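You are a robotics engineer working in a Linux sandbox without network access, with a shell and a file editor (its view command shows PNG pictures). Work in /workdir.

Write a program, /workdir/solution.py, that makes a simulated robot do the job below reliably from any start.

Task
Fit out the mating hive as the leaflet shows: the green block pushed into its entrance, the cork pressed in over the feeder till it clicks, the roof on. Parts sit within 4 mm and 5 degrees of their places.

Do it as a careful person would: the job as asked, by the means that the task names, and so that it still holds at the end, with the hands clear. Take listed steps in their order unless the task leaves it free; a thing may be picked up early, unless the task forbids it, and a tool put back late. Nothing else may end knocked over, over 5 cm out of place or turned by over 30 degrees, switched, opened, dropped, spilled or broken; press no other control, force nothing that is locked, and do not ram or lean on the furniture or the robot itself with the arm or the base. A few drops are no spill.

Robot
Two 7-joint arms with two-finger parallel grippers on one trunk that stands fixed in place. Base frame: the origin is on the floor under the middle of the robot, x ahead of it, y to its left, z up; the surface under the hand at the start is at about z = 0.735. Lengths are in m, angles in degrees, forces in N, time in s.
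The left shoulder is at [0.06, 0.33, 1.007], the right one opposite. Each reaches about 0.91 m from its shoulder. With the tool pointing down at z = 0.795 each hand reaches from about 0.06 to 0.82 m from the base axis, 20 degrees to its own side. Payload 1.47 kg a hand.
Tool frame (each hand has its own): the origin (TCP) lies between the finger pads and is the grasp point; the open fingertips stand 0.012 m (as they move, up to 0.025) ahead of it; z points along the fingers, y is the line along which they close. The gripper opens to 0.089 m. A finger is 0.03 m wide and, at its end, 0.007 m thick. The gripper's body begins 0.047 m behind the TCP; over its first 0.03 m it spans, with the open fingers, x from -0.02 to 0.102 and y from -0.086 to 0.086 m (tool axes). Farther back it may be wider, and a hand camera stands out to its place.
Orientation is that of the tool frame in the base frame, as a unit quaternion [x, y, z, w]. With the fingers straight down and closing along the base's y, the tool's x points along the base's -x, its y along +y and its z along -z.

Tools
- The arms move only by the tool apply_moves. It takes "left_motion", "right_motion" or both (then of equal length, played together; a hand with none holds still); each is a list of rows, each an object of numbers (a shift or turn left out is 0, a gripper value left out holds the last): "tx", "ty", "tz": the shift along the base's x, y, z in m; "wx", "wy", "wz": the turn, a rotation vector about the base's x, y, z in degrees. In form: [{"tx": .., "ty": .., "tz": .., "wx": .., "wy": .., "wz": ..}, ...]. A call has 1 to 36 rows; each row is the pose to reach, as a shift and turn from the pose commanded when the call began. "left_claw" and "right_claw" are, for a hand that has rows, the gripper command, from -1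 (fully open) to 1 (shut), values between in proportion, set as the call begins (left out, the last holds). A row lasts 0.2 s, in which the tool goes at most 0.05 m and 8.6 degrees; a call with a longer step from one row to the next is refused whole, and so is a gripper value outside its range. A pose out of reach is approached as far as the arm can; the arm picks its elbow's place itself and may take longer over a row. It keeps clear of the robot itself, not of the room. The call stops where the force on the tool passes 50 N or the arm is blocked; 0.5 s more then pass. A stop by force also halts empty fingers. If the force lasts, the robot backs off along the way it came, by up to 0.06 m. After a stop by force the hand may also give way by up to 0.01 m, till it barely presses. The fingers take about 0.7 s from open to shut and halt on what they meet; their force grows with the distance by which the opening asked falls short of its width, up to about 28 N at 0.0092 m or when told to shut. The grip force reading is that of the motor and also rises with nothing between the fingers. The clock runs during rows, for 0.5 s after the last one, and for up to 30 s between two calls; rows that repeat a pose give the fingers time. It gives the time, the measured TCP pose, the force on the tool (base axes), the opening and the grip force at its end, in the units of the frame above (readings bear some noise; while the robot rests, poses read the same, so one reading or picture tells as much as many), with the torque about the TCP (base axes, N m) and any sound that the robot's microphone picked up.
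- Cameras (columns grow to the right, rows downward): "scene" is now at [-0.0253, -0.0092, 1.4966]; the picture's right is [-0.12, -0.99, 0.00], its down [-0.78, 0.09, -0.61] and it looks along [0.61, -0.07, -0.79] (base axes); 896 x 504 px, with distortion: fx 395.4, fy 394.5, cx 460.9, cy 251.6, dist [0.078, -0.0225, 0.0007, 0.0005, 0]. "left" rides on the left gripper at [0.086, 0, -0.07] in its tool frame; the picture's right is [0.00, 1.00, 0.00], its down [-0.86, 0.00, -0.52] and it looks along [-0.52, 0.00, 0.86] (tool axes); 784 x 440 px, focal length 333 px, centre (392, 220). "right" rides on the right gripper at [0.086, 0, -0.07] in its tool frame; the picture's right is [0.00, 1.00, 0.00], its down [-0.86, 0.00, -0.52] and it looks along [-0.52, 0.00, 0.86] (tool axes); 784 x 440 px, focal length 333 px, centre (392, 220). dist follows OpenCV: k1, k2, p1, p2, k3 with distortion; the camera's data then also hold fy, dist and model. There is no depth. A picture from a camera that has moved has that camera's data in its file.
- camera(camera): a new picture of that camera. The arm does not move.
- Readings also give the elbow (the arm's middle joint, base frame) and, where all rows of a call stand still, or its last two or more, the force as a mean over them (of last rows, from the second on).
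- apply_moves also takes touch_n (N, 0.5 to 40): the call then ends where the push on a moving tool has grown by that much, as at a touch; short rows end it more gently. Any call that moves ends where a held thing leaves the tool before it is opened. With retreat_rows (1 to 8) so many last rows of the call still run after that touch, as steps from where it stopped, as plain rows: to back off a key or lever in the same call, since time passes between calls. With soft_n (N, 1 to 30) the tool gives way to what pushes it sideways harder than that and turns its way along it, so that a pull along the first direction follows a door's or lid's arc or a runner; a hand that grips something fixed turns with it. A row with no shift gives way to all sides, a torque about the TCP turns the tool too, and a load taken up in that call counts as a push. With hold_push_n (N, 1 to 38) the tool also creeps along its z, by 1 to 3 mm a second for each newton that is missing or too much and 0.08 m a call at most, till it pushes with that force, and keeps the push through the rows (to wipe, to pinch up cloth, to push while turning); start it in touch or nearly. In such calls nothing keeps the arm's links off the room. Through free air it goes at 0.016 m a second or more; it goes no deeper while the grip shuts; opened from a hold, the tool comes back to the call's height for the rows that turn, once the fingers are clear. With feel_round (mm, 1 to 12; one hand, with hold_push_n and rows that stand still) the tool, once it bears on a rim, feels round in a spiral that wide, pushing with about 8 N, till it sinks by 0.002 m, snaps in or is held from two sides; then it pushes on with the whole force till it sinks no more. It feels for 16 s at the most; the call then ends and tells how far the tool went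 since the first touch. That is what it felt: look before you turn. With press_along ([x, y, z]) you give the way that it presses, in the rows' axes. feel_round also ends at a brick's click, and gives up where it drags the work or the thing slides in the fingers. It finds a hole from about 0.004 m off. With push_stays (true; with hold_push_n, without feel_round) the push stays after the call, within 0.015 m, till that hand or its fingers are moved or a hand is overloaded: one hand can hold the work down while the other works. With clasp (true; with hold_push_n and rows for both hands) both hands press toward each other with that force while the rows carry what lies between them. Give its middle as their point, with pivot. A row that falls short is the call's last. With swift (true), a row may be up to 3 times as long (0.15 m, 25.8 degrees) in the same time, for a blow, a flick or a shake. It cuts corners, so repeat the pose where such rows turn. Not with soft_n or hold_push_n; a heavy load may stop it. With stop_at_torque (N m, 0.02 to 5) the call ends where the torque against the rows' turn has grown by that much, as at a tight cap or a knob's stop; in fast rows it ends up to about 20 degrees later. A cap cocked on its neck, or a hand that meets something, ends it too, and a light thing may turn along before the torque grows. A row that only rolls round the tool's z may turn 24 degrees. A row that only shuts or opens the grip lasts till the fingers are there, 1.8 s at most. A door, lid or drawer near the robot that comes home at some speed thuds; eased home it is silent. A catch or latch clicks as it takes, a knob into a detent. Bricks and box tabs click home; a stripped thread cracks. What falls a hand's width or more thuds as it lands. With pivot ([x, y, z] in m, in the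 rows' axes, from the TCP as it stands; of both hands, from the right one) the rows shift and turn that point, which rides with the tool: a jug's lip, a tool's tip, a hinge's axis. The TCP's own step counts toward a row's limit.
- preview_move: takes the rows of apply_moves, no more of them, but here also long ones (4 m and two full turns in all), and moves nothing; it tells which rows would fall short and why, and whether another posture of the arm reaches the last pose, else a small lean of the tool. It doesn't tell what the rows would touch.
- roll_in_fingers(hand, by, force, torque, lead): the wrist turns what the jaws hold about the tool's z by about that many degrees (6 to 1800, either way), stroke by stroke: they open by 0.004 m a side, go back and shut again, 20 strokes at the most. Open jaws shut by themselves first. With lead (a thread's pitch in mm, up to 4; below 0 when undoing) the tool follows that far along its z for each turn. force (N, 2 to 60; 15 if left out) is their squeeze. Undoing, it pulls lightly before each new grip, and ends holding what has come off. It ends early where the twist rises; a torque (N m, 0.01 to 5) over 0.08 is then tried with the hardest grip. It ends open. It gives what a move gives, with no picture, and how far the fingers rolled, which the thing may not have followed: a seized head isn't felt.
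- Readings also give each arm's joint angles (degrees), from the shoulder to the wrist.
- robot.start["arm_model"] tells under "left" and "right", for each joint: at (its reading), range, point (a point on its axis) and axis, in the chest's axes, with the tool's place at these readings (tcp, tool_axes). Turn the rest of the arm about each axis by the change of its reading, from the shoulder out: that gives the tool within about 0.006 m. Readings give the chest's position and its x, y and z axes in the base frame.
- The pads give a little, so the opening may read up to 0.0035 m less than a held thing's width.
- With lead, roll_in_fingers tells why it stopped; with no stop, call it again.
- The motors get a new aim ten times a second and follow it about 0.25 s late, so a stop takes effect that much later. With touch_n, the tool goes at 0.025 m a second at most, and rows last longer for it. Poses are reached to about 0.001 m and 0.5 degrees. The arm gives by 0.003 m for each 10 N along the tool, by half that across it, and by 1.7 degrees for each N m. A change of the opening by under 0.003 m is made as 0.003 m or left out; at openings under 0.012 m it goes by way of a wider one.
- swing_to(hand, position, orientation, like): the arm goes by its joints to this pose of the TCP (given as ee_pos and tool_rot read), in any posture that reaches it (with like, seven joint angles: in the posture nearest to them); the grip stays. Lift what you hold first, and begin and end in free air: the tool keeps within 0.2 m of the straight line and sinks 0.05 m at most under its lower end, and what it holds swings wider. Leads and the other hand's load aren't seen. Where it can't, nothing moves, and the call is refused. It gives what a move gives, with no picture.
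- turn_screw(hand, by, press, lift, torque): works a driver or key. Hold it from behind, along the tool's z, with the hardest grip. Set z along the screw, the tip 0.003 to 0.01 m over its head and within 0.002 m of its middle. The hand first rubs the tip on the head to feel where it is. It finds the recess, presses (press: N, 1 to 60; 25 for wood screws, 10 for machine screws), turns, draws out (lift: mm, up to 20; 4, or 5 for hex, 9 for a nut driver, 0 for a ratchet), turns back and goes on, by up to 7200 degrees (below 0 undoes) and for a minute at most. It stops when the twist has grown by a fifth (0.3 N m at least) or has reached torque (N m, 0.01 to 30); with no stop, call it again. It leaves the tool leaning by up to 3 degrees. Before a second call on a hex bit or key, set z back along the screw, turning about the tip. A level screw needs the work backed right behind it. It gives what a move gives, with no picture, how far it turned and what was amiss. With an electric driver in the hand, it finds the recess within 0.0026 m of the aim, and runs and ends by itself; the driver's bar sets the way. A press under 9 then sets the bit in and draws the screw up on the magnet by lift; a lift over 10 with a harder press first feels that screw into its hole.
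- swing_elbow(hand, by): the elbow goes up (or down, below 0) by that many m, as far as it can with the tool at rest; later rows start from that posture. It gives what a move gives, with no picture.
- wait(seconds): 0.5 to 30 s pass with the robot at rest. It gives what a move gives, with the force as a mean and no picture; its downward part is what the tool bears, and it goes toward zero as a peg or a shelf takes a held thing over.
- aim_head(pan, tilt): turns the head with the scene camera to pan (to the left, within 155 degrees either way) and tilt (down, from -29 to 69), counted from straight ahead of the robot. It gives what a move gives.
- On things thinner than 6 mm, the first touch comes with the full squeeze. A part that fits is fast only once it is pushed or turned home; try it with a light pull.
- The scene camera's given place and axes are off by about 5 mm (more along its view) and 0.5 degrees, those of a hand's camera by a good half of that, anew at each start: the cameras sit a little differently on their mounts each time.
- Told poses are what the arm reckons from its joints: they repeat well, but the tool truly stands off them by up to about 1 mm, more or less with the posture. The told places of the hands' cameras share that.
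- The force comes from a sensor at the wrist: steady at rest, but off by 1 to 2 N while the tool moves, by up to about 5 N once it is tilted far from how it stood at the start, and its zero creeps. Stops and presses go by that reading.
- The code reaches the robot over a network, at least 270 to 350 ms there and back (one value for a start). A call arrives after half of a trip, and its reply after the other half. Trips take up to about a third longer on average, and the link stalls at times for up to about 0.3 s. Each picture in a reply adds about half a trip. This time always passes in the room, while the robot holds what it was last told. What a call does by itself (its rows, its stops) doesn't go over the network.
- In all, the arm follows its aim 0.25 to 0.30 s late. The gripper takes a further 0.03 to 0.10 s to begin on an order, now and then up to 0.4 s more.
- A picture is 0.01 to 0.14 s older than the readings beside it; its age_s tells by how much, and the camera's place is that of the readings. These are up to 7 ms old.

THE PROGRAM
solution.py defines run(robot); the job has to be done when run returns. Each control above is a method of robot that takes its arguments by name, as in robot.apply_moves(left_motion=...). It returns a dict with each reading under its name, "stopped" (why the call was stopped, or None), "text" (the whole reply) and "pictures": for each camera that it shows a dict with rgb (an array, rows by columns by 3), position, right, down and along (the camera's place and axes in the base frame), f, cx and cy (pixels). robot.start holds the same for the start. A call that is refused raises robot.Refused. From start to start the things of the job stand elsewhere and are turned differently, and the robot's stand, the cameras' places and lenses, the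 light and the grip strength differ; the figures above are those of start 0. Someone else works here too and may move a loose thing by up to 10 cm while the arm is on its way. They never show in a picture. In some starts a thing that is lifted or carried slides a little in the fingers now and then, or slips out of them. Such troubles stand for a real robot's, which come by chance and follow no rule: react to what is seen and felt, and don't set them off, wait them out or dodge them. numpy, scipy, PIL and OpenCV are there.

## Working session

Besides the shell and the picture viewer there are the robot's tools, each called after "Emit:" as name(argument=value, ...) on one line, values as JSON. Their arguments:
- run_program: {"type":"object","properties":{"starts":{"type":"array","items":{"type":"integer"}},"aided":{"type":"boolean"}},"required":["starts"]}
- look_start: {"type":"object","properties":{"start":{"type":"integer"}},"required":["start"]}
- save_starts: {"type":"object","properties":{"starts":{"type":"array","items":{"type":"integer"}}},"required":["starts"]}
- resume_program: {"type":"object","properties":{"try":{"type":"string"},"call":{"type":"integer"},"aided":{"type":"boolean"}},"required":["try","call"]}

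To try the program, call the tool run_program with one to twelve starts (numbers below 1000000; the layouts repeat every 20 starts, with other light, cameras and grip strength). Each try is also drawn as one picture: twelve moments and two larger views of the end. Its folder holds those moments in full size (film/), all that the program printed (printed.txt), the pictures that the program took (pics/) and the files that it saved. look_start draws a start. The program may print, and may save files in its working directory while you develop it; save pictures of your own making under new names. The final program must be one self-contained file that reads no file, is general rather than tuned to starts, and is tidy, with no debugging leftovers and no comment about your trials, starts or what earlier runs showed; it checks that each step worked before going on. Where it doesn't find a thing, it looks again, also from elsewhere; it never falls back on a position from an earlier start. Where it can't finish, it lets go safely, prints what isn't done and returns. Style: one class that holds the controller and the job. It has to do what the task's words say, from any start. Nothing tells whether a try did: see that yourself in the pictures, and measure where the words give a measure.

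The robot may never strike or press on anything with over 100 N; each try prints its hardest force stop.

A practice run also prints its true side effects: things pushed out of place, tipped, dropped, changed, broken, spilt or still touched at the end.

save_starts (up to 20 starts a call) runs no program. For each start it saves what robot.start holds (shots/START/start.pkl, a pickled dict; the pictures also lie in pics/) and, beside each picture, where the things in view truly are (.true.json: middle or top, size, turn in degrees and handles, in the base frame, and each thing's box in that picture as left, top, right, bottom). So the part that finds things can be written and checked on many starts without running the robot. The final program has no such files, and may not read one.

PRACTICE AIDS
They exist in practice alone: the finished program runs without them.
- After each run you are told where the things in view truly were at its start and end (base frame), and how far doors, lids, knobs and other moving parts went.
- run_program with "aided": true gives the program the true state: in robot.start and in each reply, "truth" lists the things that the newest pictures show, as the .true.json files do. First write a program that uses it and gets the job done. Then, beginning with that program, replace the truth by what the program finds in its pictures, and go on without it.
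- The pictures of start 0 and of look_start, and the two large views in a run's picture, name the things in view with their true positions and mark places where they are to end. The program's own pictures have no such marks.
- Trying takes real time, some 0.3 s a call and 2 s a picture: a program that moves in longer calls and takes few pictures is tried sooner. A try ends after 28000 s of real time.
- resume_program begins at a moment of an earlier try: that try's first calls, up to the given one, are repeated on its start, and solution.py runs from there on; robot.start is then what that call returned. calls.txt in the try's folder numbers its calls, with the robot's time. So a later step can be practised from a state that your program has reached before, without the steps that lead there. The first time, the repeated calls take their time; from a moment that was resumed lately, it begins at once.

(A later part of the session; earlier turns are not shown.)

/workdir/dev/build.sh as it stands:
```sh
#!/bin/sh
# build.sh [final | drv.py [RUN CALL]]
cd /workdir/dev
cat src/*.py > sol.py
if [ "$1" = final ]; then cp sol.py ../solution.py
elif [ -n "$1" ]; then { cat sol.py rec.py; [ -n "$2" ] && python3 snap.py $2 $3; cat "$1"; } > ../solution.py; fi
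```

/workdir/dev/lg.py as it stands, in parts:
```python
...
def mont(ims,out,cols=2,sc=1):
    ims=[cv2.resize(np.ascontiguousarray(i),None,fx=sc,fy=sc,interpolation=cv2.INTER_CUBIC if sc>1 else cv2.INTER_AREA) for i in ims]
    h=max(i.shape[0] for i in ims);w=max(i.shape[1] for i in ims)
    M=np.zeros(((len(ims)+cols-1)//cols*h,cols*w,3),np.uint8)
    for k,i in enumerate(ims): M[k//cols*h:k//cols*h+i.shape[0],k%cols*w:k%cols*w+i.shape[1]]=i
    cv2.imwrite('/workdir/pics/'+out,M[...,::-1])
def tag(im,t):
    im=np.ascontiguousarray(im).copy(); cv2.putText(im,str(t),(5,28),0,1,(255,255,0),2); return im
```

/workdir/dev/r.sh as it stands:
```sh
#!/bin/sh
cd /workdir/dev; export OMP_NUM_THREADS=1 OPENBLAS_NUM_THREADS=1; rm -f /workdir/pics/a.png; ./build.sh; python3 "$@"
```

Emit:
run_program(starts=[108,109,110,111,112,113,114,117,118,135,139,156], aided=false)

```text
start 108: the program ran to its end; ended at 650 s after 259 calls; force stops 0; side effects: none; picture: runs/039_start108/film.png
truly, at the start (base frame, m): hive box middle [0.519, -0.103, 0.798], turned -82.0 degrees; wax frame middle [0.53, 0.244, 0.801], turned -90.0 degrees; wax frame middle [0.53, 0.202, 0.801], turned -90.0 degrees; wax frame middle [0.53, 0.16, 0.801], turned -90.0 degrees; wax frame middle [0.53, 0.118, 0.801], turned -90.0 degrees; queen excluder middle [0.53, 0.072, 0.796], turned -90.0 degrees; feeder tub middle [0.668, 0.305, 0.786], turned 122.0 degrees; entrance block middle [0.379, 0.146, 0.746], turned 43.0 degrees; crown board middle [0.326, -0.168, 0.747], turned -98.0 degrees; hive roof middle [0.481, -0.454, 0.776], turned -143.0 degrees; cork middle [0.336, 0.04, 0.747], turned -8.0 degrees
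truly, at the end (base frame, m): hive box middle [0.52, -0.101, 0.798], turned -82.0 degrees; feeder tub middle [0.551, -0.174, 0.798], turned -82.0 degrees; entrance block middle [0.464, -0.075, 0.758], turned -82.0 degrees; crown board middle [0.54, -0.098, 0.865], turned -82.0 degrees; hive roof middle [0.541, -0.099, 0.888], turned 98.0 degrees; cork middle [0.551, -0.174, 0.865], turned -89.0 degrees

start 109: the program ran to its end; ended at 532 s after 214 calls; force stops 0; side effects: none; picture: runs/039_start109/film.png
truly, at the start (base frame, m): hive box middle [0.457, -0.287, 0.798], turned -97.0 degrees; wax frame middle [0.48, 0.144, 0.801], turned -90.0 degrees; wax frame middle [0.48, 0.102, 0.801], turned -90.0 degrees; wax frame middle [0.48, 0.06, 0.801], turned -90.0 degrees; wax frame middle [0.48, 0.018, 0.801], turned -90.0 degrees; queen excluder middle [0.48, -0.028, 0.796], turned -90.0 degrees; feeder tub middle [0.333, 0.175, 0.786], turned 153.0 degrees; entrance block middle [0.363, -0.038, 0.746], turned 80.0 degrees; crown board middle [0.268, -0.24, 0.747], turned -84.0 degrees; hive roof middle [0.596, -0.559, 0.776], turned -18.0 degrees; cork middle [0.301, 0.085, 0.747], turned -108.0 degrees
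truly, at the end (base frame, m): hive box middle [0.458, -0.286, 0.798], turned -97.0 degrees; wax frame middle [0.475, -0.307, 0.803], turned -97.0 degrees; queen excluder middle [0.472, -0.332, 0.798], turned -97.0 degrees; entrance block middle [0.412, -0.244, 0.758], turned -97.0 degrees; crown board middle [0.479, -0.288, 0.865], turned -97.0 degrees; hive roof middle [0.479, -0.289, 0.888], turned 83.0 degrees

start 110: the program ran to its end; ended at 534 s after 218 calls; force stops 0; side effects: none; picture: runs/039_start110/film.png
truly, at the start (base frame, m): hive box middle [0.489, -0.18, 0.798], turned -94.0 degrees; wax frame middle [0.48, 0.194, 0.801], turned -90.0 degrees; wax frame middle [0.48, 0.152, 0.801], turned -90.0 degrees; wax frame middle [0.48, 0.11, 0.801], turned -90.0 degrees; wax frame middle [0.48, 0.068, 0.801], turned -90.0 degrees; queen excluder middle [0.48, 0.022, 0.796], turned -90.0 degrees; feeder tub middle [0.298, 0.225, 0.786], turned -1.0 degrees; entrance block middle [0.327, 0.076, 0.746], turned 157.0 degrees; crown board middle [0.289, -0.204, 0.747], turned -102.0 degrees; hive roof middle [0.418, -0.461, 0.776], turned 6.0 degrees; cork middle [0.333, -0.052, 0.747], turned -156.0 degrees; hive leaflet middle [0.728, -0.137, 0.868], turned -94.0 degrees
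truly, at the end (base frame, m): hive box middle [0.49, -0.18, 0.798], turned -94.0 degrees; feeder tub middle [0.507, -0.258, 0.798], turned -94.0 degrees; entrance block middle [0.441, -0.142, 0.758], turned -93.0 degrees; crown board middle [0.511, -0.181, 0.865], turned -93.0 degrees; hive roof middle [0.511, -0.181, 0.888], turned -94.0 degrees; cork middle [0.506, -0.258, 0.865], turned 101.0 degrees

start 111: the program ran to its end; ended at 916 s after 350 calls; force stops 0; side effects: none; picture: runs/039_start111/film.png
truly, at the start (base frame, m): hive box middle [0.556, -0.23, 0.798], turned 91.0 degrees; wax frame middle [0.58, 0.144, 0.801], turned -90.0 degrees; wax frame middle [0.58, 0.102, 0.801], turned -90.0 degrees; wax frame middle [0.58, 0.06, 0.801], turned -90.0 degrees; wax frame middle [0.58, 0.018, 0.801], turned -90.0 degrees; queen excluder middle [0.58, -0.028, 0.796], turned -90.0 degrees; feeder tub middle [0.446, 0.212, 0.786], turned 45.0 degrees; entrance block middle [0.437, 0.089, 0.746], turned 148.0 degrees; crown board middle [0.385, -0.26, 0.747], turned -92.0 degrees; hive roof middle [0.521, -0.559, 0.776], turned -133.0 degrees; cork middle [0.46, 0.017, 0.747], turned 174.0 degrees
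truly, at the end (base frame, m): hive box middle [0.558, -0.231, 0.798], turned 90.0 degrees; feeder tub middle [0.538, -0.155, 0.798], turned 90.0 degrees; entrance block middle [0.609, -0.267, 0.758], turned 90.0 degrees; crown board middle [0.538, -0.232, 0.865], turned 90.0 degrees; hive roof middle [0.539, -0.231, 0.888], turned -90.0 degrees; cork middle [0.539, -0.155, 0.865], turned 45.0 degrees

start 112: the program ran to its end; ended at 529 s after 226 calls; force stops 0; side effects: none; picture: runs/039_start112/film.png
truly, at the start (base frame, m): hive box middle [0.475, -0.211, 0.798], turned -82.0 degrees; wax frame middle [0.48, 0.144, 0.801], turned -90.0 degrees; wax frame middle [0.48, 0.102, 0.801], turned -90.0 degrees; wax frame middle [0.48, 0.06, 0.801], turned -90.0 degrees; wax frame middle [0.48, 0.018, 0.801], turned -90.0 degrees; queen excluder middle [0.48, -0.028, 0.796], turned -90.0 degrees; feeder tub middle [0.268, 0.162, 0.786], turned -93.0 degrees; entrance block middle [0.265, -0.01, 0.746], turned 175.0 degrees; crown board middle [0.273, -0.265, 0.747], turned -95.0 degrees; hive roof middle [0.436, -0.66, 0.776], turned 1.0 degrees; cork middle [0.341, 0.044, 0.747], turned 6.0 degrees; hive leaflet middle [0.716, -0.216, 0.868], turned -87.0 degrees
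truly, at the end (base frame, m): hive box middle [0.477, -0.211, 0.798], turned -82.0 degrees; feeder tub middle [0.508, -0.285, 0.798], turned 99.0 degrees; entrance block middle [0.421, -0.184, 0.758], turned -81.0 degrees; crown board middle [0.497, -0.209, 0.865], turned -82.0 degrees; hive roof middle [0.497, -0.209, 0.888], turned -82.0 degrees; cork middle [0.508, -0.285, 0.865], turned -67.0 degrees

start 113: the program ran to its end; ended at 551 s after 220 calls; force stops 0; side effects: none; picture: runs/039_start113/film.png
truly, at the start (base frame, m): hive box middle [0.545, -0.095, 0.798], turned -97.0 degrees; wax frame middle [0.58, 0.244, 0.801], turned -90.0 degrees; wax frame middle [0.58, 0.202, 0.801], turned -90.0 degrees; wax frame middle [0.58, 0.16, 0.801], turned -90.0 degrees; wax frame middle [0.58, 0.118, 0.801], turned -90.0 degrees; queen excluder middle [0.58, 0.072, 0.796], turned -90.0 degrees; feeder tub middle [0.604, 0.366, 0.786], turned 47.0 degrees; entrance block middle [0.395, 0.026, 0.746], turned 26.0 degrees; crown board middle [0.374, -0.186, 0.747], turned -88.0 degrees; hive roof middle [0.591, -0.459, 0.776], turned 90.0 degrees; cork middle [0.353, 0.137, 0.747], turned -40.0 degrees
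truly, at the end (base frame, m): hive box middle [0.545, -0.093, 0.798], turned -96.0 degrees; wax frame middle [0.573, -0.013, 0.803], turned -97.0 degrees; wax frame middle [0.569, -0.047, 0.803], turned -96.0 degrees; wax frame middle [0.566, -0.08, 0.803], turned -96.0 degrees; wax frame middle [0.562, -0.114, 0.803], turned -96.0 degrees; queen excluder middle [0.56, -0.14, 0.798], turned -96.0 degrees; feeder tub middle [0.557, -0.171, 0.798], turned -96.0 degrees; entrance block middle [0.498, -0.052, 0.758], turned -96.0 degrees; crown board middle [0.565, -0.095, 0.865], turned -97.0 degrees; hive roof middle [0.565, -0.095, 0.888], turned -97.0 degrees

start 114: the program ran to its end; ended at 573 s after 222 calls; force stops 0; side effects: none; picture: runs/039_start114/film.png
truly, at the start (base frame, m): hive box middle [0.514, -0.186, 0.798], turned 80.0 degrees; wax frame middle [0.53, 0.244, 0.801], turned -90.0 degrees; wax frame middle [0.53, 0.202, 0.801], turned -90.0 degrees; wax frame middle [0.53, 0.16, 0.801], turned -90.0 degrees; wax frame middle [0.53, 0.118, 0.801], turned -90.0 degrees; queen excluder middle [0.53, 0.072, 0.796], turned -90.0 degrees; feeder tub middle [0.36, 0.267, 0.786], turned -119.0 degrees; entrance block middle [0.407, 0.129, 0.746], turned -56.0 degrees; crown board middle [0.325, -0.178, 0.747], turned -92.0 degrees; hive roof middle [0.597, -0.55, 0.776], turned -169.0 degrees; cork middle [0.588, 0.003, 0.747], turned 171.0 degrees
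truly, at the end (base frame, m): hive box middle [0.511, -0.186, 0.798], turned 80.0 degrees; wax frame middle [0.495, -0.165, 0.803], turned -100.0 degrees; wax frame middle [0.489, -0.198, 0.803], turned -100.0 degrees; wax frame middle [0.483, -0.232, 0.803], turned -100.0 degrees; wax frame middle [0.477, -0.264, 0.803], turned -100.0 degrees; queen excluder middle [0.5, -0.139, 0.798], turned -100.0 degrees; feeder tub middle [0.506, -0.109, 0.798], turned 80.0 degrees; entrance block middle [0.556, -0.23, 0.758], turned 80.0 degrees; crown board middle [0.492, -0.182, 0.865], turned 80.0 degrees; hive roof middle [0.492, -0.181, 0.888], turned 80.0 degrees; cork middle [0.505, -0.106, 0.865], turned -175.0 degrees

start 117: the program ran to its end; ended at 531 s after 221 calls; force stops 0; side effects: none; picture: runs/039_start117/film.png
truly, at the start (base frame, m): hive box middle [0.483, -0.295, 0.798], turned -81.0 degrees; wax frame middle [0.48, 0.144, 0.801], turned -90.0 degrees; wax frame middle [0.48, 0.102, 0.801], turned -90.0 degrees; wax frame middle [0.48, 0.06, 0.801], turned -90.0 degrees; wax frame middle [0.48, 0.018, 0.801], turned -90.0 degrees; queen excluder middle [0.48, -0.028, 0.796], turned -90.0 degrees; feeder tub middle [0.305, 0.141, 0.786], turned -172.0 degrees; entrance block middle [0.334, -0.076, 0.746], turned 158.0 degrees; crown board middle [0.282, -0.282, 0.747], turned -101.0 degrees; hive roof middle [0.402, -0.638, 0.776], turned 4.0 degrees; cork middle [0.259, 0.036, 0.747], turned 109.0 degrees; hive leaflet middle [0.72, -0.338, 0.868], turned -95.0 degrees
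truly, at the end (base frame, m): hive box middle [0.483, -0.294, 0.798], turned -81.0 degrees; wax frame middle [0.49, -0.209, 0.803], turned -81.0 degrees; wax frame middle [0.495, -0.242, 0.803], turned -81.0 degrees; wax frame middle [0.5, -0.276, 0.803], turned -81.0 degrees; wax frame middle [0.506, -0.309, 0.803], turned -80.0 degrees; entrance block middle [0.427, -0.269, 0.758], turned -81.0 degrees; crown board middle [0.503, -0.291, 0.865], turned -81.0 degrees; hive roof middle [0.502, -0.29, 0.888], turned 100.0 degrees

start 118: the program ran to its end; ended at 493 s after 208 calls; force stops 0; side effects: none; picture: runs/039_start118/film.png
truly, at the start (base frame, m): hive box middle [0.46, -0.132, 0.798], turned -89.0 degrees; wax frame middle [0.48, 0.194, 0.801], turned -90.0 degrees; wax frame middle [0.48, 0.152, 0.801], turned -90.0 degrees; wax frame middle [0.48, 0.11, 0.801], turned -90.0 degrees; wax frame middle [0.48, 0.068, 0.801], turned -90.0 degrees; queen excluder middle [0.48, 0.022, 0.796], turned -90.0 degrees; feeder tub middle [0.268, 0.187, 0.786], turned -138.0 degrees; entrance block middle [0.528, 0.275, 0.746], turned 138.0 degrees; crown board middle [0.268, -0.184, 0.747], turned -91.0 degrees; hive roof middle [0.453, -0.491, 0.776], turned 41.0 degrees; cork middle [0.344, 0.022, 0.747], turned 95.0 degrees; hive leaflet middle [0.735, -0.282, 0.868], turned -89.0 degrees
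truly, at the end (base frame, m): hive box middle [0.46, -0.13, 0.798], turned -89.0 degrees; feeder tub middle [0.481, -0.207, 0.798], turned 91.0 degrees; entrance block middle [0.408, -0.096, 0.758], turned -88.0 degrees; crown board middle [0.48, -0.13, 0.865], turned -89.0 degrees; hive roof middle [0.478, -0.129, 0.888], turned -89.0 degrees; cork middle [0.481, -0.207, 0.865], turned 6.0 degrees

start 135: the program ran to its end; ended at 574 s after 246 calls; force stops 0; side effects: none; picture: runs/039_start135/film.png
truly, at the start (base frame, m): hive box middle [0.541, -0.203, 0.798], turned 89.0 degrees; wax frame middle [0.53, 0.144, 0.801], turned -90.0 degrees; wax frame middle [0.53, 0.102, 0.801], turned -90.0 degrees; wax frame middle [0.53, 0.06, 0.801], turned -90.0 degrees; wax frame middle [0.53, 0.018, 0.801], turned -90.0 degrees; queen excluder middle [0.53, -0.028, 0.796], turned -90.0 degrees; feeder tub middle [0.324, 0.189, 0.786], turned 36.0 degrees; entrance block middle [0.324, -0.056, 0.746], turned 74.0 degrees; crown board middle [0.333, -0.222, 0.747], turned 100.0 degrees; hive roof middle [0.419, -0.492, 0.776], turned -8.0 degrees; cork middle [0.412, 0.021, 0.747], turned -171.0 degrees; hive leaflet middle [0.793, -0.258, 0.868], turned -94.0 degrees
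truly, at the end (base frame, m): hive box middle [0.538, -0.205, 0.798], turned 75.0 degrees; wax frame middle [0.524, -0.182, 0.803], turned -106.0 degrees; wax frame middle [0.514, -0.215, 0.803], turned -105.0 degrees; wax frame middle [0.505, -0.247, 0.803], turned -106.0 degrees; wax frame middle [0.496, -0.28, 0.803], turned -106.0 degrees; queen excluder middle [0.53, -0.157, 0.798], turned -106.0 degrees; feeder tub middle [0.539, -0.125, 0.798], turned 74.0 degrees; entrance block middle [0.578, -0.253, 0.758], turned 75.0 degrees; crown board middle [0.518, -0.2, 0.865], turned 74.0 degrees; hive roof middle [0.518, -0.201, 0.888], turned -106.0 degrees

start 139: the program ran to its end; ended at 482 s after 209 calls; force stops 0; side effects: none; picture: runs/039_start139/film.png
truly, at the start (base frame, m): hive box middle [0.534, -0.173, 0.798], turned -84.0 degrees; wax frame middle [0.53, 0.244, 0.801], turned -90.0 degrees; wax frame middle [0.53, 0.202, 0.801], turned -90.0 degrees; wax frame middle [0.53, 0.16, 0.801], turned -90.0 degrees; wax frame middle [0.53, 0.118, 0.801], turned -90.0 degrees; queen excluder middle [0.53, 0.072, 0.796], turned -90.0 degrees; feeder tub middle [0.366, 0.217, 0.786], turned -21.0 degrees; entrance block middle [0.345, 0.08, 0.746], turned -12.0 degrees; crown board middle [0.324, -0.139, 0.747], turned -93.0 degrees; hive roof middle [0.43, -0.434, 0.776], turned -19.0 degrees; cork middle [0.618, -0.015, 0.747], turned 90.0 degrees
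truly, at the end (base frame, m): hive box middle [0.533, -0.172, 0.798], turned -83.0 degrees; entrance block middle [0.477, -0.144, 0.758], turned -83.0 degrees; crown board middle [0.553, -0.171, 0.865], turned -83.0 degrees; hive roof middle [0.552, -0.17, 0.888], turned 96.0 degrees; cork middle [0.562, -0.247, 0.865], turned 143.0 degrees

start 156: the program ran to its end; ended at 588 s after 237 calls; force stops 0; side effects: none; picture: runs/039_start156/film.png
truly, at the start (base frame, m): hive box middle [0.577, -0.115, 0.798], turned -180.0 degrees; wax frame middle [0.58, 0.194, 0.801], turned -90.0 degrees; wax frame middle [0.58, 0.152, 0.801], turned -90.0 degrees; wax frame middle [0.58, 0.11, 0.801], turned -90.0 degrees; wax frame middle [0.58, 0.068, 0.801], turned -90.0 degrees; queen excluder middle [0.58, 0.022, 0.796], turned -90.0 degrees; feeder tub middle [0.407, 0.288, 0.786], turned -8.0 degrees; entrance block middle [0.499, 0.282, 0.746], turned 11.0 degrees; crown board middle [0.36, -0.193, 0.747], turned -91.0 degrees; hive roof middle [0.538, -0.484, 0.776], turned 78.0 degrees; cork middle [0.473, 0.168, 0.747], turned -89.0 degrees; hive leaflet middle [0.828, -0.208, 0.868], turned -84.0 degrees
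truly, at the end (base frame, m): hive box middle [0.577, -0.139, 0.798], turned 153.0 degrees; crown board middle [0.568, -0.158, 0.865], turned 153.0 degrees; hive roof middle [0.569, -0.156, 0.888], turned 153.0 degrees; cork middle [0.5, -0.123, 0.865], turned -144.0 degrees
```

```bash
cd /workdir; for d in runs/039_*; do echo "== $d: $(wc -c < $d/printed.txt) bytes"; cat $d/printed.txt | head -5; grep -c -i "left the tool" $d/calls.txt; done; ls runs/039_start111; head -20 runs/039_start111/calls.txt | cut -c1-220
```

```text
== runs/039_start108: 0 bytes
0
== runs/039_start109: 0 bytes
0
== runs/039_start110: 0 bytes
0
== runs/039_start111: 0 bytes
0
== runs/039_start112: 0 bytes
0
== runs/039_start113: 0 bytes
0
== runs/039_start114: 0 bytes
0
== runs/039_start117: 0 bytes
0
== runs/039_start118: 0 bytes
0
== runs/039_start135: 0 bytes
0
== runs/039_start139: 0 bytes
0
== runs/039_start156: 0 bytes
0
calls.txt
film
film.png
pics
printed.txt
solution.py
1 6.3 s apply_moves
2 7.6 s apply_moves
3 13.3 s apply_moves
4 14.6 s apply_moves
5 14.9 s camera
6 18.1 s apply_moves
7 18.4 s camera
8 21.1 s apply_moves
9 21.4 s camera
10 29.4 s apply_moves
11 31.6 s apply_moves
12 32.0 s camera
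13 33.9 s apply_moves
14 34.2 s camera
15 66.9 s apply_moves
16 72.3 s apply_moves
17 72.7 s camera
18 75.4 s apply_moves
19 82.1 s apply_moves
20 83.9 s apply_moves
```

View /workdir/runs/039_start156/film.png

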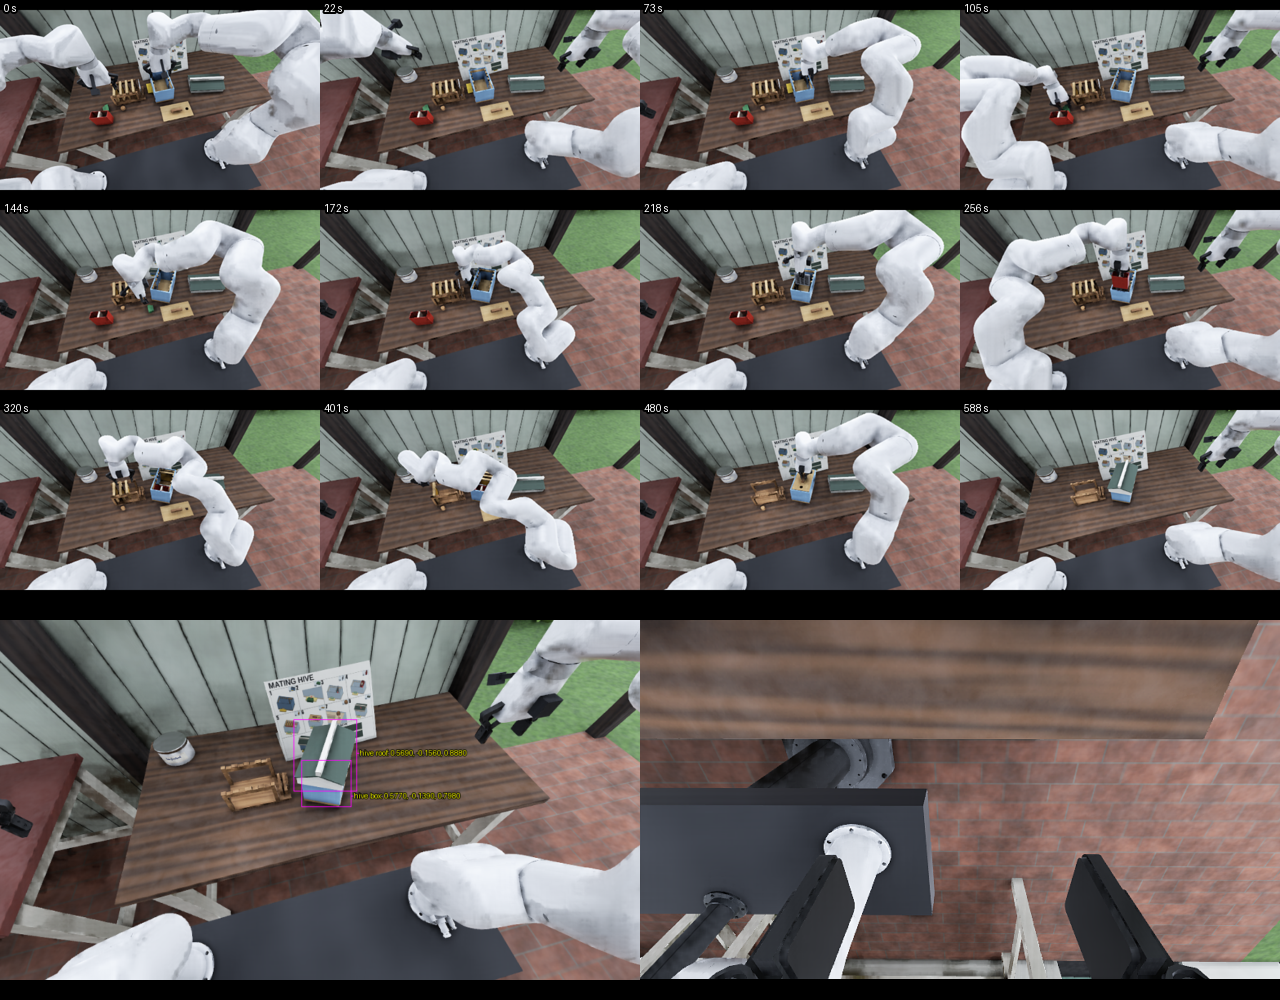

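View /workdir/runs/039_start111/film.png

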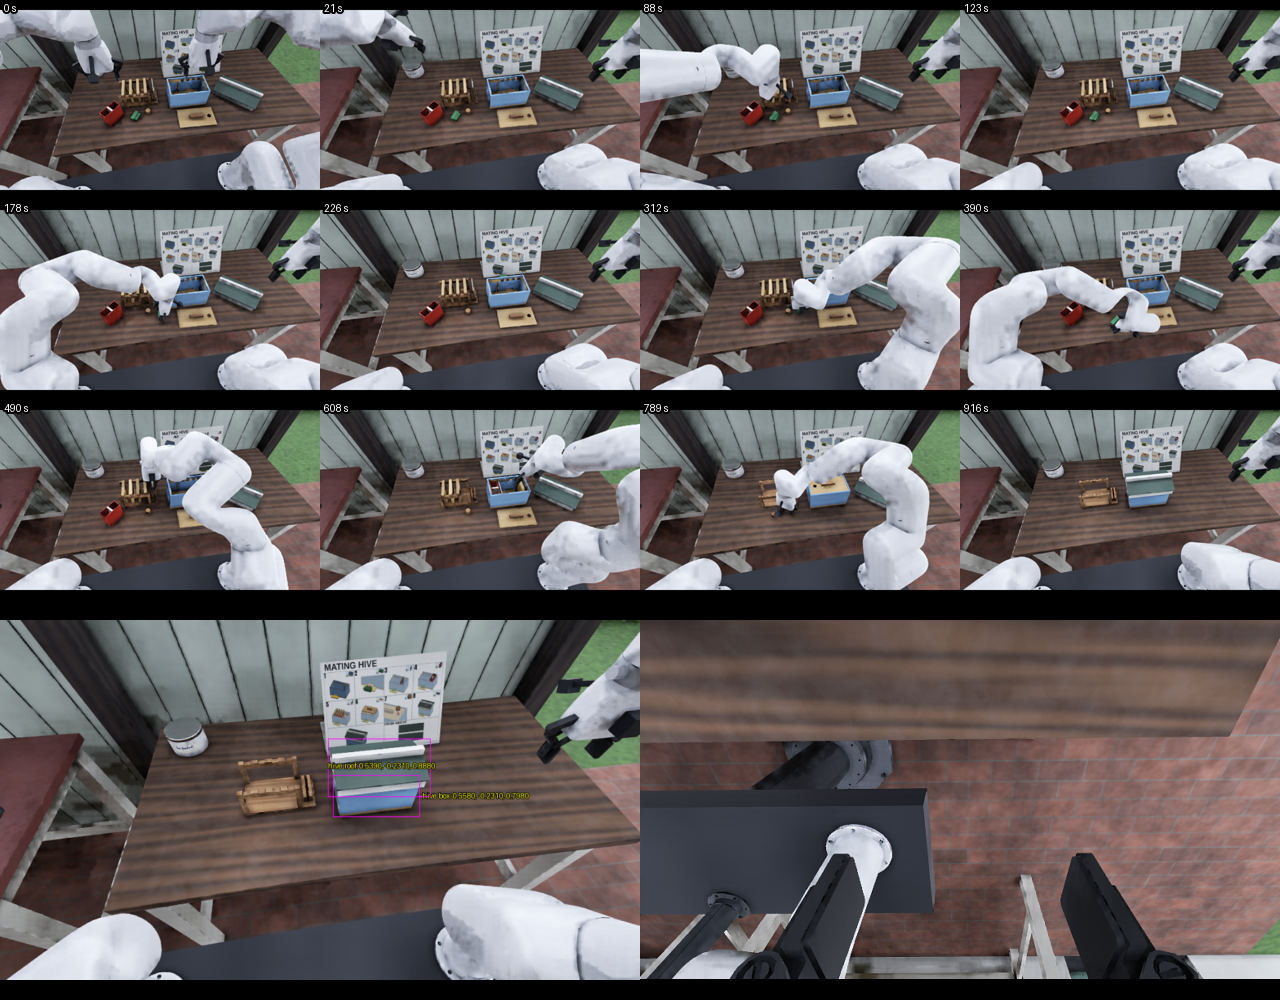

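```bash
cd /workdir; for d in runs/039_*; do echo "$d scene pics: $(ls $d/pics | grep scene.png | tr '\n' ' ')"; done; ls runs/039_start108/pics | head -12; cat dev/lg.py | head -40
```

```text
runs/039_start108 scene pics: 000_scene.png 007_scene.png 033_scene.png 
runs/039_start109 scene pics: 000_scene.png 007_scene.png 
runs/039_start110 scene pics: 000_scene.png 007_scene.png 
runs/039_start111 scene pics: 000_scene.png 007_scene.png 032_scene.png 087_scene.png 340_scene.png 
runs/039_start112 scene pics: 000_scene.png 007_scene.png 033_scene.png 
runs/039_start113 scene pics: 000_scene.png 007_scene.png 
runs/039_start114 scene pics: 000_scene.png 007_scene.png 108_scene.png 
runs/039_start117 scene pics: 000_scene.png 007_scene.png 187_scene.png 
runs/039_start118 scene pics: 000_scene.png 007_scene.png 
runs/039_start135 scene pics: 000_scene.png 007_scene.png 048_scene.png 
runs/039_start139 scene pics: 000_scene.png 007_scene.png 
runs/039_start156 scene pics: 000_scene.png 007_scene.png 
000_left.json
000_left.png
000_right.json
000_right.png
000_scene.json
000_scene.png
007_scene.json
007_scene.png
009_left.json
009_left.png
012_left.json
012_left.png
import pickle,cv2,numpy as np,glob
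from scipy.spatial.transform import Rotation as Rot
def folder(run):
    a,*b=str(run).split('.')
    return glob.glob(f'/workdir/runs/{int(a):03d}_start'+(b[0] if b else '*'))[0]
def raw(d): return sum((pickle.load(open(f,'rb')) for f in sorted(glob.glob(d+'/log*.pkl'))),[])
def load(run):
    L=raw(folder(run))
    for n,kw,o in L:
        for c,p in o['pictures'].items(): p['rgb']=cv2.imdecode(p['rgb'],1)
    return L
def mont(ims,out,cols=2,sc=1):
    ims=[cv2.resize(np.ascontiguousarray(i),None,fx=sc,fy=sc,interpolation=cv2.INTER_CUBIC if sc>1 else cv2.INTER_AREA) for i in ims]
    h=max(i.shape[0] for i in ims);w=max(i.shape[1] for i in ims)
    M=np.zeros(((len(ims)+cols-1)//cols*h,cols*w,3),np.uint8)
    for k,i in enumerate(ims): M[k//cols*h:k//cols*h+i.shape[0],k%cols*w:k%cols*w+i.shape[1]]=i
    cv2.imwrite('/workdir/pics/'+out,M[...,::-1])
def tag(im,t):
    im=np.ascontiguousarray(im).copy(); cv2.putText(im,str(t),(5,28),0,1,(255,255,0),2); return im
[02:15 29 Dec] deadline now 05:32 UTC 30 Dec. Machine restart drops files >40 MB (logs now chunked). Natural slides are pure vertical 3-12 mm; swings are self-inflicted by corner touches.
 lead-in replaced by jiggle (circles, 2.2 mm preload): e5.py harness 29/30. src_v21 = before that.
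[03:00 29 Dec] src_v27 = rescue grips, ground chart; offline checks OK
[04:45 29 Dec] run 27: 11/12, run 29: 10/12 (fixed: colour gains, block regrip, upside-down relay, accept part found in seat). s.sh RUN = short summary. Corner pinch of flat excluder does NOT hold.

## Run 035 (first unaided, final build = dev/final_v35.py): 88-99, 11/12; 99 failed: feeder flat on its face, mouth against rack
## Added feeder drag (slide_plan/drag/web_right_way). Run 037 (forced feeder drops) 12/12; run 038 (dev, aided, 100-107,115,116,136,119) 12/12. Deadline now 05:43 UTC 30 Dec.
```

```bash
cd /workdir; cat > dev/m39.py <<'E'
import cv2,glob,numpy as np
from lg import mont,tag
ims=[]
for s,k in [(108,33),(111,32),(111,87),(111,340),(112,33),(114,108),(117,187),(135,48)]:
    im=cv2.imread(f'/workdir/runs/039_start{s}/pics/{k:03d}_scene.png')[...,::-1]
    ims.append(tag(cv2.resize(im[110:390,230:700],None,fx=1.6,fy=1.6,interpolation=cv2.INTER_CUBIC),f'{s}:{k}'))
mont(ims,'m39a.png',2)
E
cd dev && ./r.sh m39.py; for s in 108 111 114 117 135; do echo; echo $s; ls ../runs/039_start$s/pics | grep png | sed 's/.png//' | tr '\n' ' '; done
```

```text
108
000_left 000_right 000_scene 007_scene 009_left 012_left 016_right 018_right 022_left 033_scene 035_left 038_left 042_right 044_right 047_right 055_right 067_left 075_left 079_left 090_left 095_right 102_right 112_right 116_left 123_left 133_right 140_right 151_right 155_right 161_right 165_right 175_right 179_left 186_left 189_left 197_left 199_left 205_left 209_left 216_left 218_left 225_left 228_left 238_left 240_left 246_left 255_left 258_right 265_right 273_right 282_right 288_right 297_right 
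111
000_left 000_right 000_scene 007_scene 009_left 012_left 016_right 018_right 023_left 032_scene 034_left 037_left 041_right 043_right 047_left 050_left 052_left 056_left 063_left 074_right 081_right 087_scene 089_left 091_left 095_right 097_right 100_right 102_right 104_right 107_right 115_right 125_left 134_left 145_left 154_left 165_right 173_right 177_right 187_right 189_right 196_right 206_right 210_right 217_right 226_right 231_right 237_right 241_right 249_right 251_right 257_right 260_right 268_right 270_right 276_right 279_right 287_right 289_right 295_right 298_right 308_right 310_right 317_right 328_right 331_right 340_scene 342_left 344_left 347_right 349_right 351_right 358_right 366_right 376_right 383_right 391_right 
114
000_left 000_right 000_scene 007_scene 009_left 012_left 016_right 018_right 022_right 030_right 034_right 047_right 050_right 057_right 069_right 073_left 080_left 092_left 096_right 103_right 108_scene 110_left 112_left 116_right 118_right 121_right 123_right 125_right 128_right 134_right 138_right 145_right 149_left 156_left 159_left 167_left 169_left 176_left 179_left 187_left 190_right 198_right 208_right 217_right 219_right 226_right 235_right 245_right 251_right 260_right 
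117
000_left 000_right 000_scene 007_scene 009_left 012_left 016_right 018_right 023_left 032_left 037_left 049_left 056_right 063_right 074_right 076_right 083_right 094_right 097_right 104_right 107_right 115_right 117_right 124_right 128_right 135_right 138_right 144_right 148_right 155_right 158_right 164_right 168_right 175_right 178_right 187_scene 189_left 191_left 194_right 196_right 199_right 205_right 214_right 216_right 223_right 232_right 241_right 248_right 256_right 
135
000_left 000_right 000_scene 007_scene 009_left 012_left 016_right 018_right 021_right 033_right 036_right 048_scene 050_left 052_left 056_right 058_right 061_right 069_right 080_right 087_right 091_right 102_right 104_right 111_right 122_right 124_right 131_right 141_right 143_right 150_right 153_right 161_right 163_right 170_right 173_right 181_right 183_right 189_right 193_right 200_right 203_right 209_right 213_right 222_right 225_right 231_right 240_right 242_right 250_right 258_right 268_right 274_right 283_right 
```

View /workdir/pics/m39a.png

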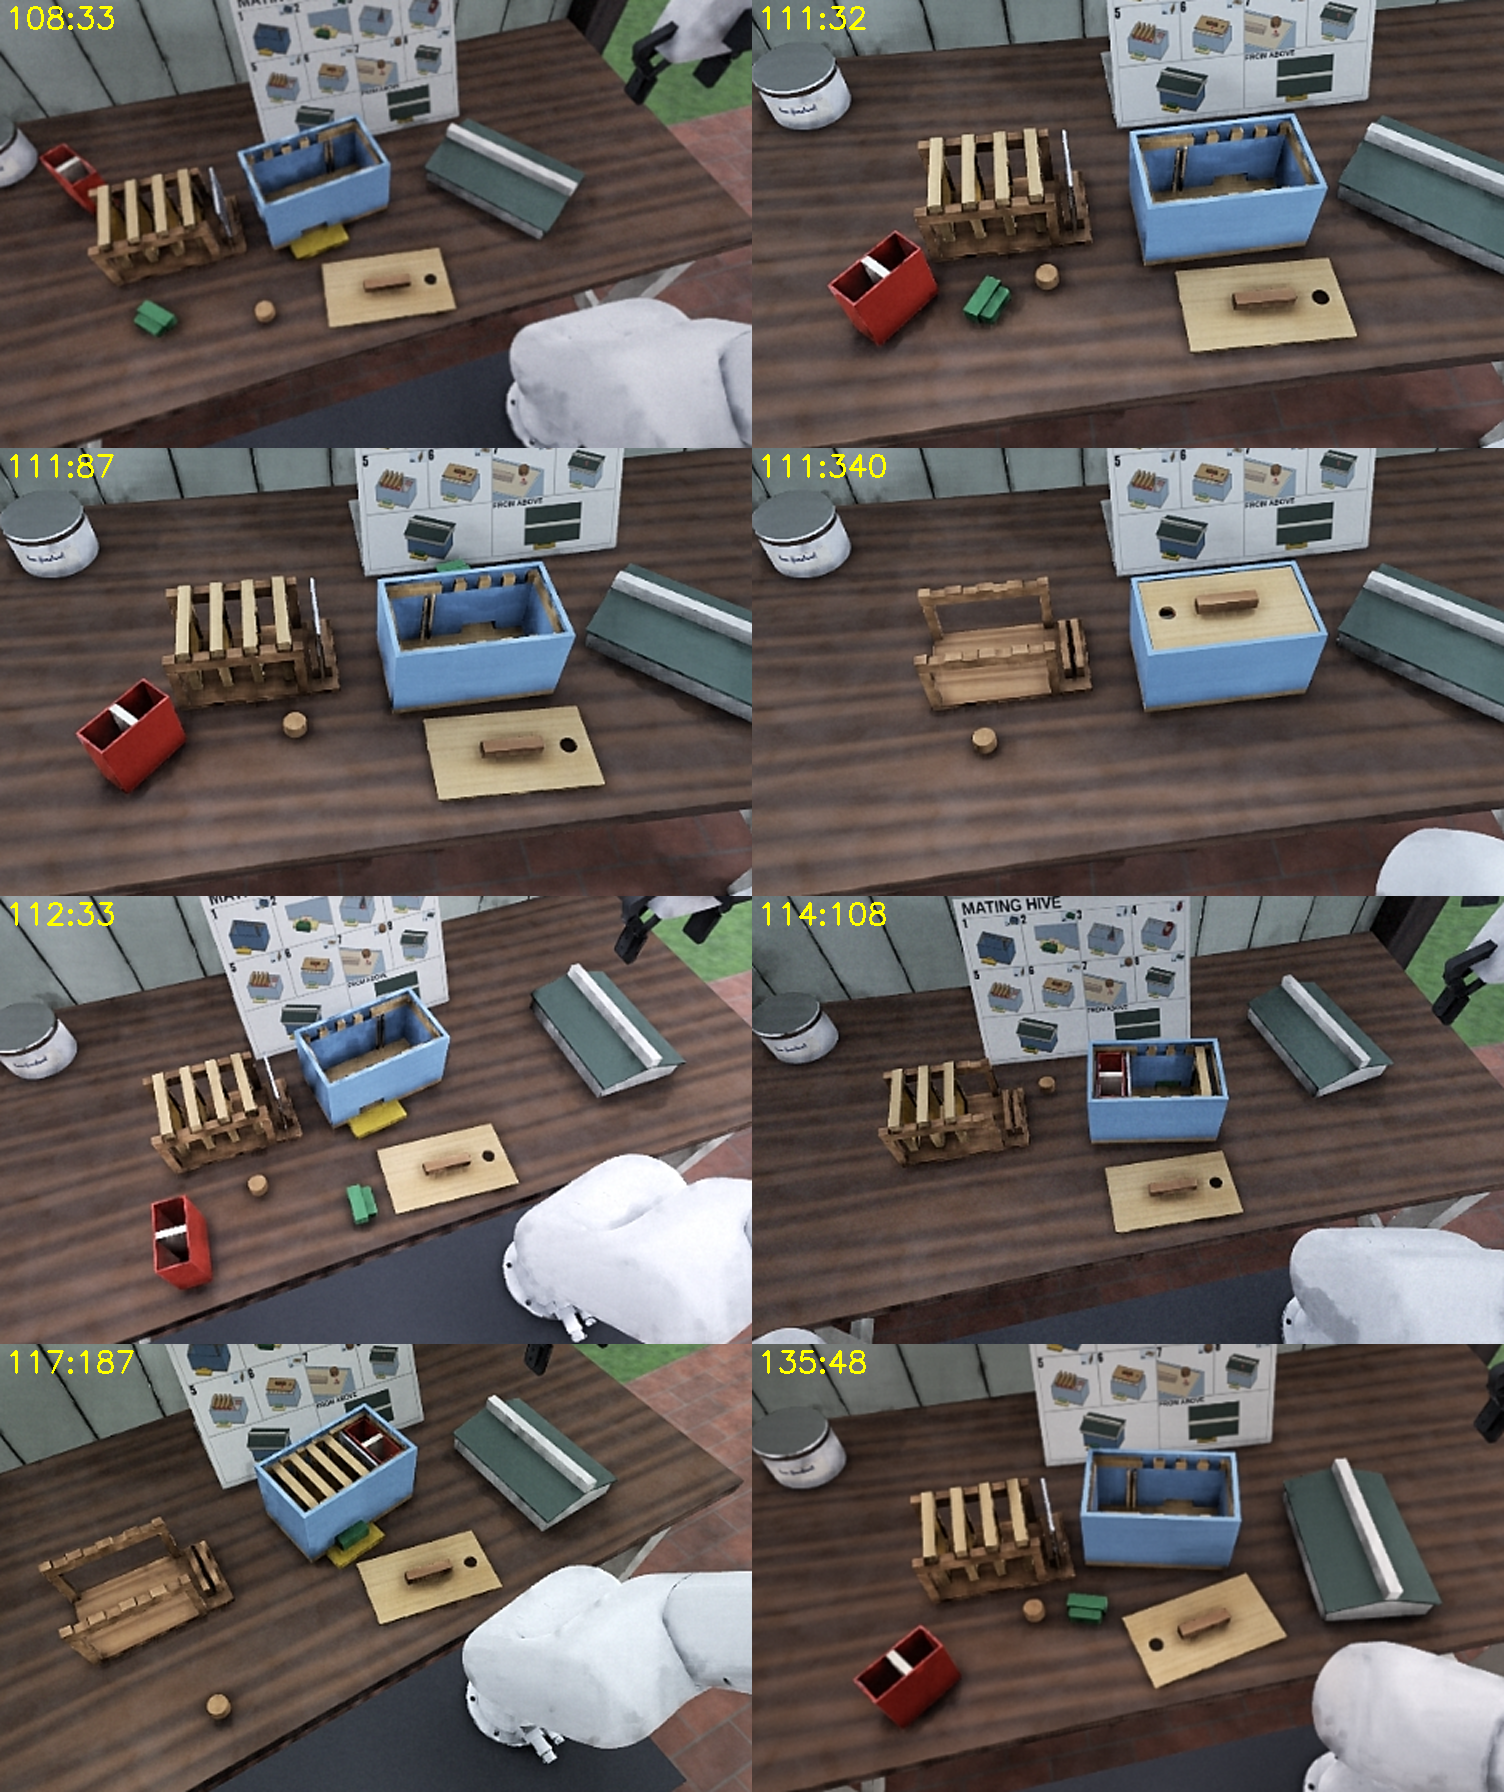

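```bash
cd /workdir; cat > dev/m39.py <<'E'
import cv2,glob,numpy as np,os
from lg import mont,tag
def pics(s): return sorted(glob.glob(f'/workdir/runs/039_start{s}/pics/*.png'))
def rd(f): return cv2.imread(f)[...,::-1]
ims=[]
for s,ks in [(108,(22,35,47)),(112,(22,23,24,35,47,48)),(111,(23,47,56)),(111,(74,81,102)),(111,(328,331,351)),(114,(96,103,121)),(117,(178,196,199)),(135,(36,56,61))]:
    fs=[f for f in pics(s) if int(os.path.basename(f)[:3]) in ks and 'scene' not in f][:3]
    while len(fs)<3: fs.append(fs[-1])
    ims+=[tag(rd(f),f'{s}:{os.path.basename(f)[:-4]}') for f in fs]
mont(ims[:12],'m39b.png',3,0.7); mont(ims[12:],'m39c.png',3,0.7)
E
cd dev && ./r.sh m39.py; cd ..; sed -n 15,34p runs/039_start108/calls.txt | tr '\n' ';'; echo; cat dev/e7.py | head -30; cat dev/d7.py | head -30
```

```text
15 66.8 s apply_moves;16 70.9 s apply_moves;17 71.2 s camera;18 73.8 s apply_moves;19 80.5 s apply_moves;20 82.2 s apply_moves;21 83.8 s apply_moves;22 85.3 s apply_moves;23 87.5 s apply_moves;24 91.6 s apply_moves;25 92.0 s camera;26 95.0 s apply_moves;27 95.3 s camera;28 98.2 s apply_moves;29 98.5 s camera;30 102.5 s apply_moves;31 104.9 s apply_moves;32 105.2 s camera;33 107.2 s apply_moves;34 107.5 s camera;
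def run(robot):
    global _R
    np.set_printoptions(suppress=True, linewidth=170,precision=1)
    r=robot.wait(seconds=0.5);r['pictures']={c:robot.camera(camera=c)['pictures'][c] for c in('scene','left','right')}
    _R=R=Rec(robot);R.start=r;R.log=[('start',{},R._slim(r))]
    try:
        J=Dev(R);R.job=J
        for n in('block','excluder'):
            t=J.things[n];t.base,t.place,t.fitted=J.hive,t.seats[0],True
        f=J.things['feeder'];f.fallen=True;f.last=np.array([425.,193,764])
        J.install(f);say(J.n(),'END',f.fitted)
    except Exception:
        say(_tb.format_exc()[-900:]); print('failed')
    finally: R.save()

_S=Setback
class Setback(RuntimeError):
    def __init__(s,m):
        super().__init__(m); m and say('!! SETBACK',len(_R.log)-1,m)
class Dev(HiveFitter):
    def n(s): return f'{len(s.robot.log)-1} t{s.robot.t:.0f}'
    def survey(s,*a,**k):
        t0=_tm.process_time();super().survey(*a,**k)
        say(s.n(),'survey cpu %.0f'%(_tm.process_time()-t0),'; '.join(f'{t.name} {versus(s.robot,t)}' for t in s.things.values() if not t.base))
    def plan(s,part):
        t0=_tm.process_time();p=super().plan(part)
        say(s.n(),'PLAN',part.name,':',p.thing.name,p.hand.side,'lean %.0f cost %.1f'%(lean(p.grip.tool),p.cost),'' if p.spot is None else 'to '+six(p.spot),'cpu %.0f'%(_tm.process_time()-t0))
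        return p
    def confirm(s,view,thing):
        r=super().confirm(view,thing);s.robot.last=r;return r
    def observe(s,view,thing):
        old=thing.pose;super().observe(view,thing);r=s.robot.last
        say('  ',s.n(),'obs',thing.name,'moved %.1f %.1f'%apart(old,thing.pose),'SEARCHED' if not r else 'sh %.2f col %.2f n %d'%(r.share,r.colour,r.count),versus(s.robot,thing))
    def observe_held(s,view,hand):
        old=hand.grasp;super().observe_held(view,hand)
        say('  ',s.n(),'held',six(inv(hand.grasp)@old),'w%.1f'%hand.opening,versus(s.robot,hand.holds))
    def pin_down(s,part,views,point):
        t0=_tm.process_time();p=super().pin_down(part,views,point)
        say('  ',s.n(),'PIN',part.name,point,None if p is None else six(p)+' slant %.0f '%slant(p)+versus(s.robot,changed(part,pose=p)),'cpu %.0f'%(_tm.process_time()-t0));return p
    def take(s,hand,thing,grip):
        r=super().take(hand,thing,grip);say('  ',s.n(),'took' if r else 'REPLAN','w%.1f'%hand.opening,hand.force);return r
    def let_go(s,hand):
        say('  ',s.n(),'let go at',six(inv(s.hive.pose)@hand.holds.pose) if s.hive.pose is not None else '',hand.force);super().let_go(hand)
    def inspect(s,hand,part,*a):
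```

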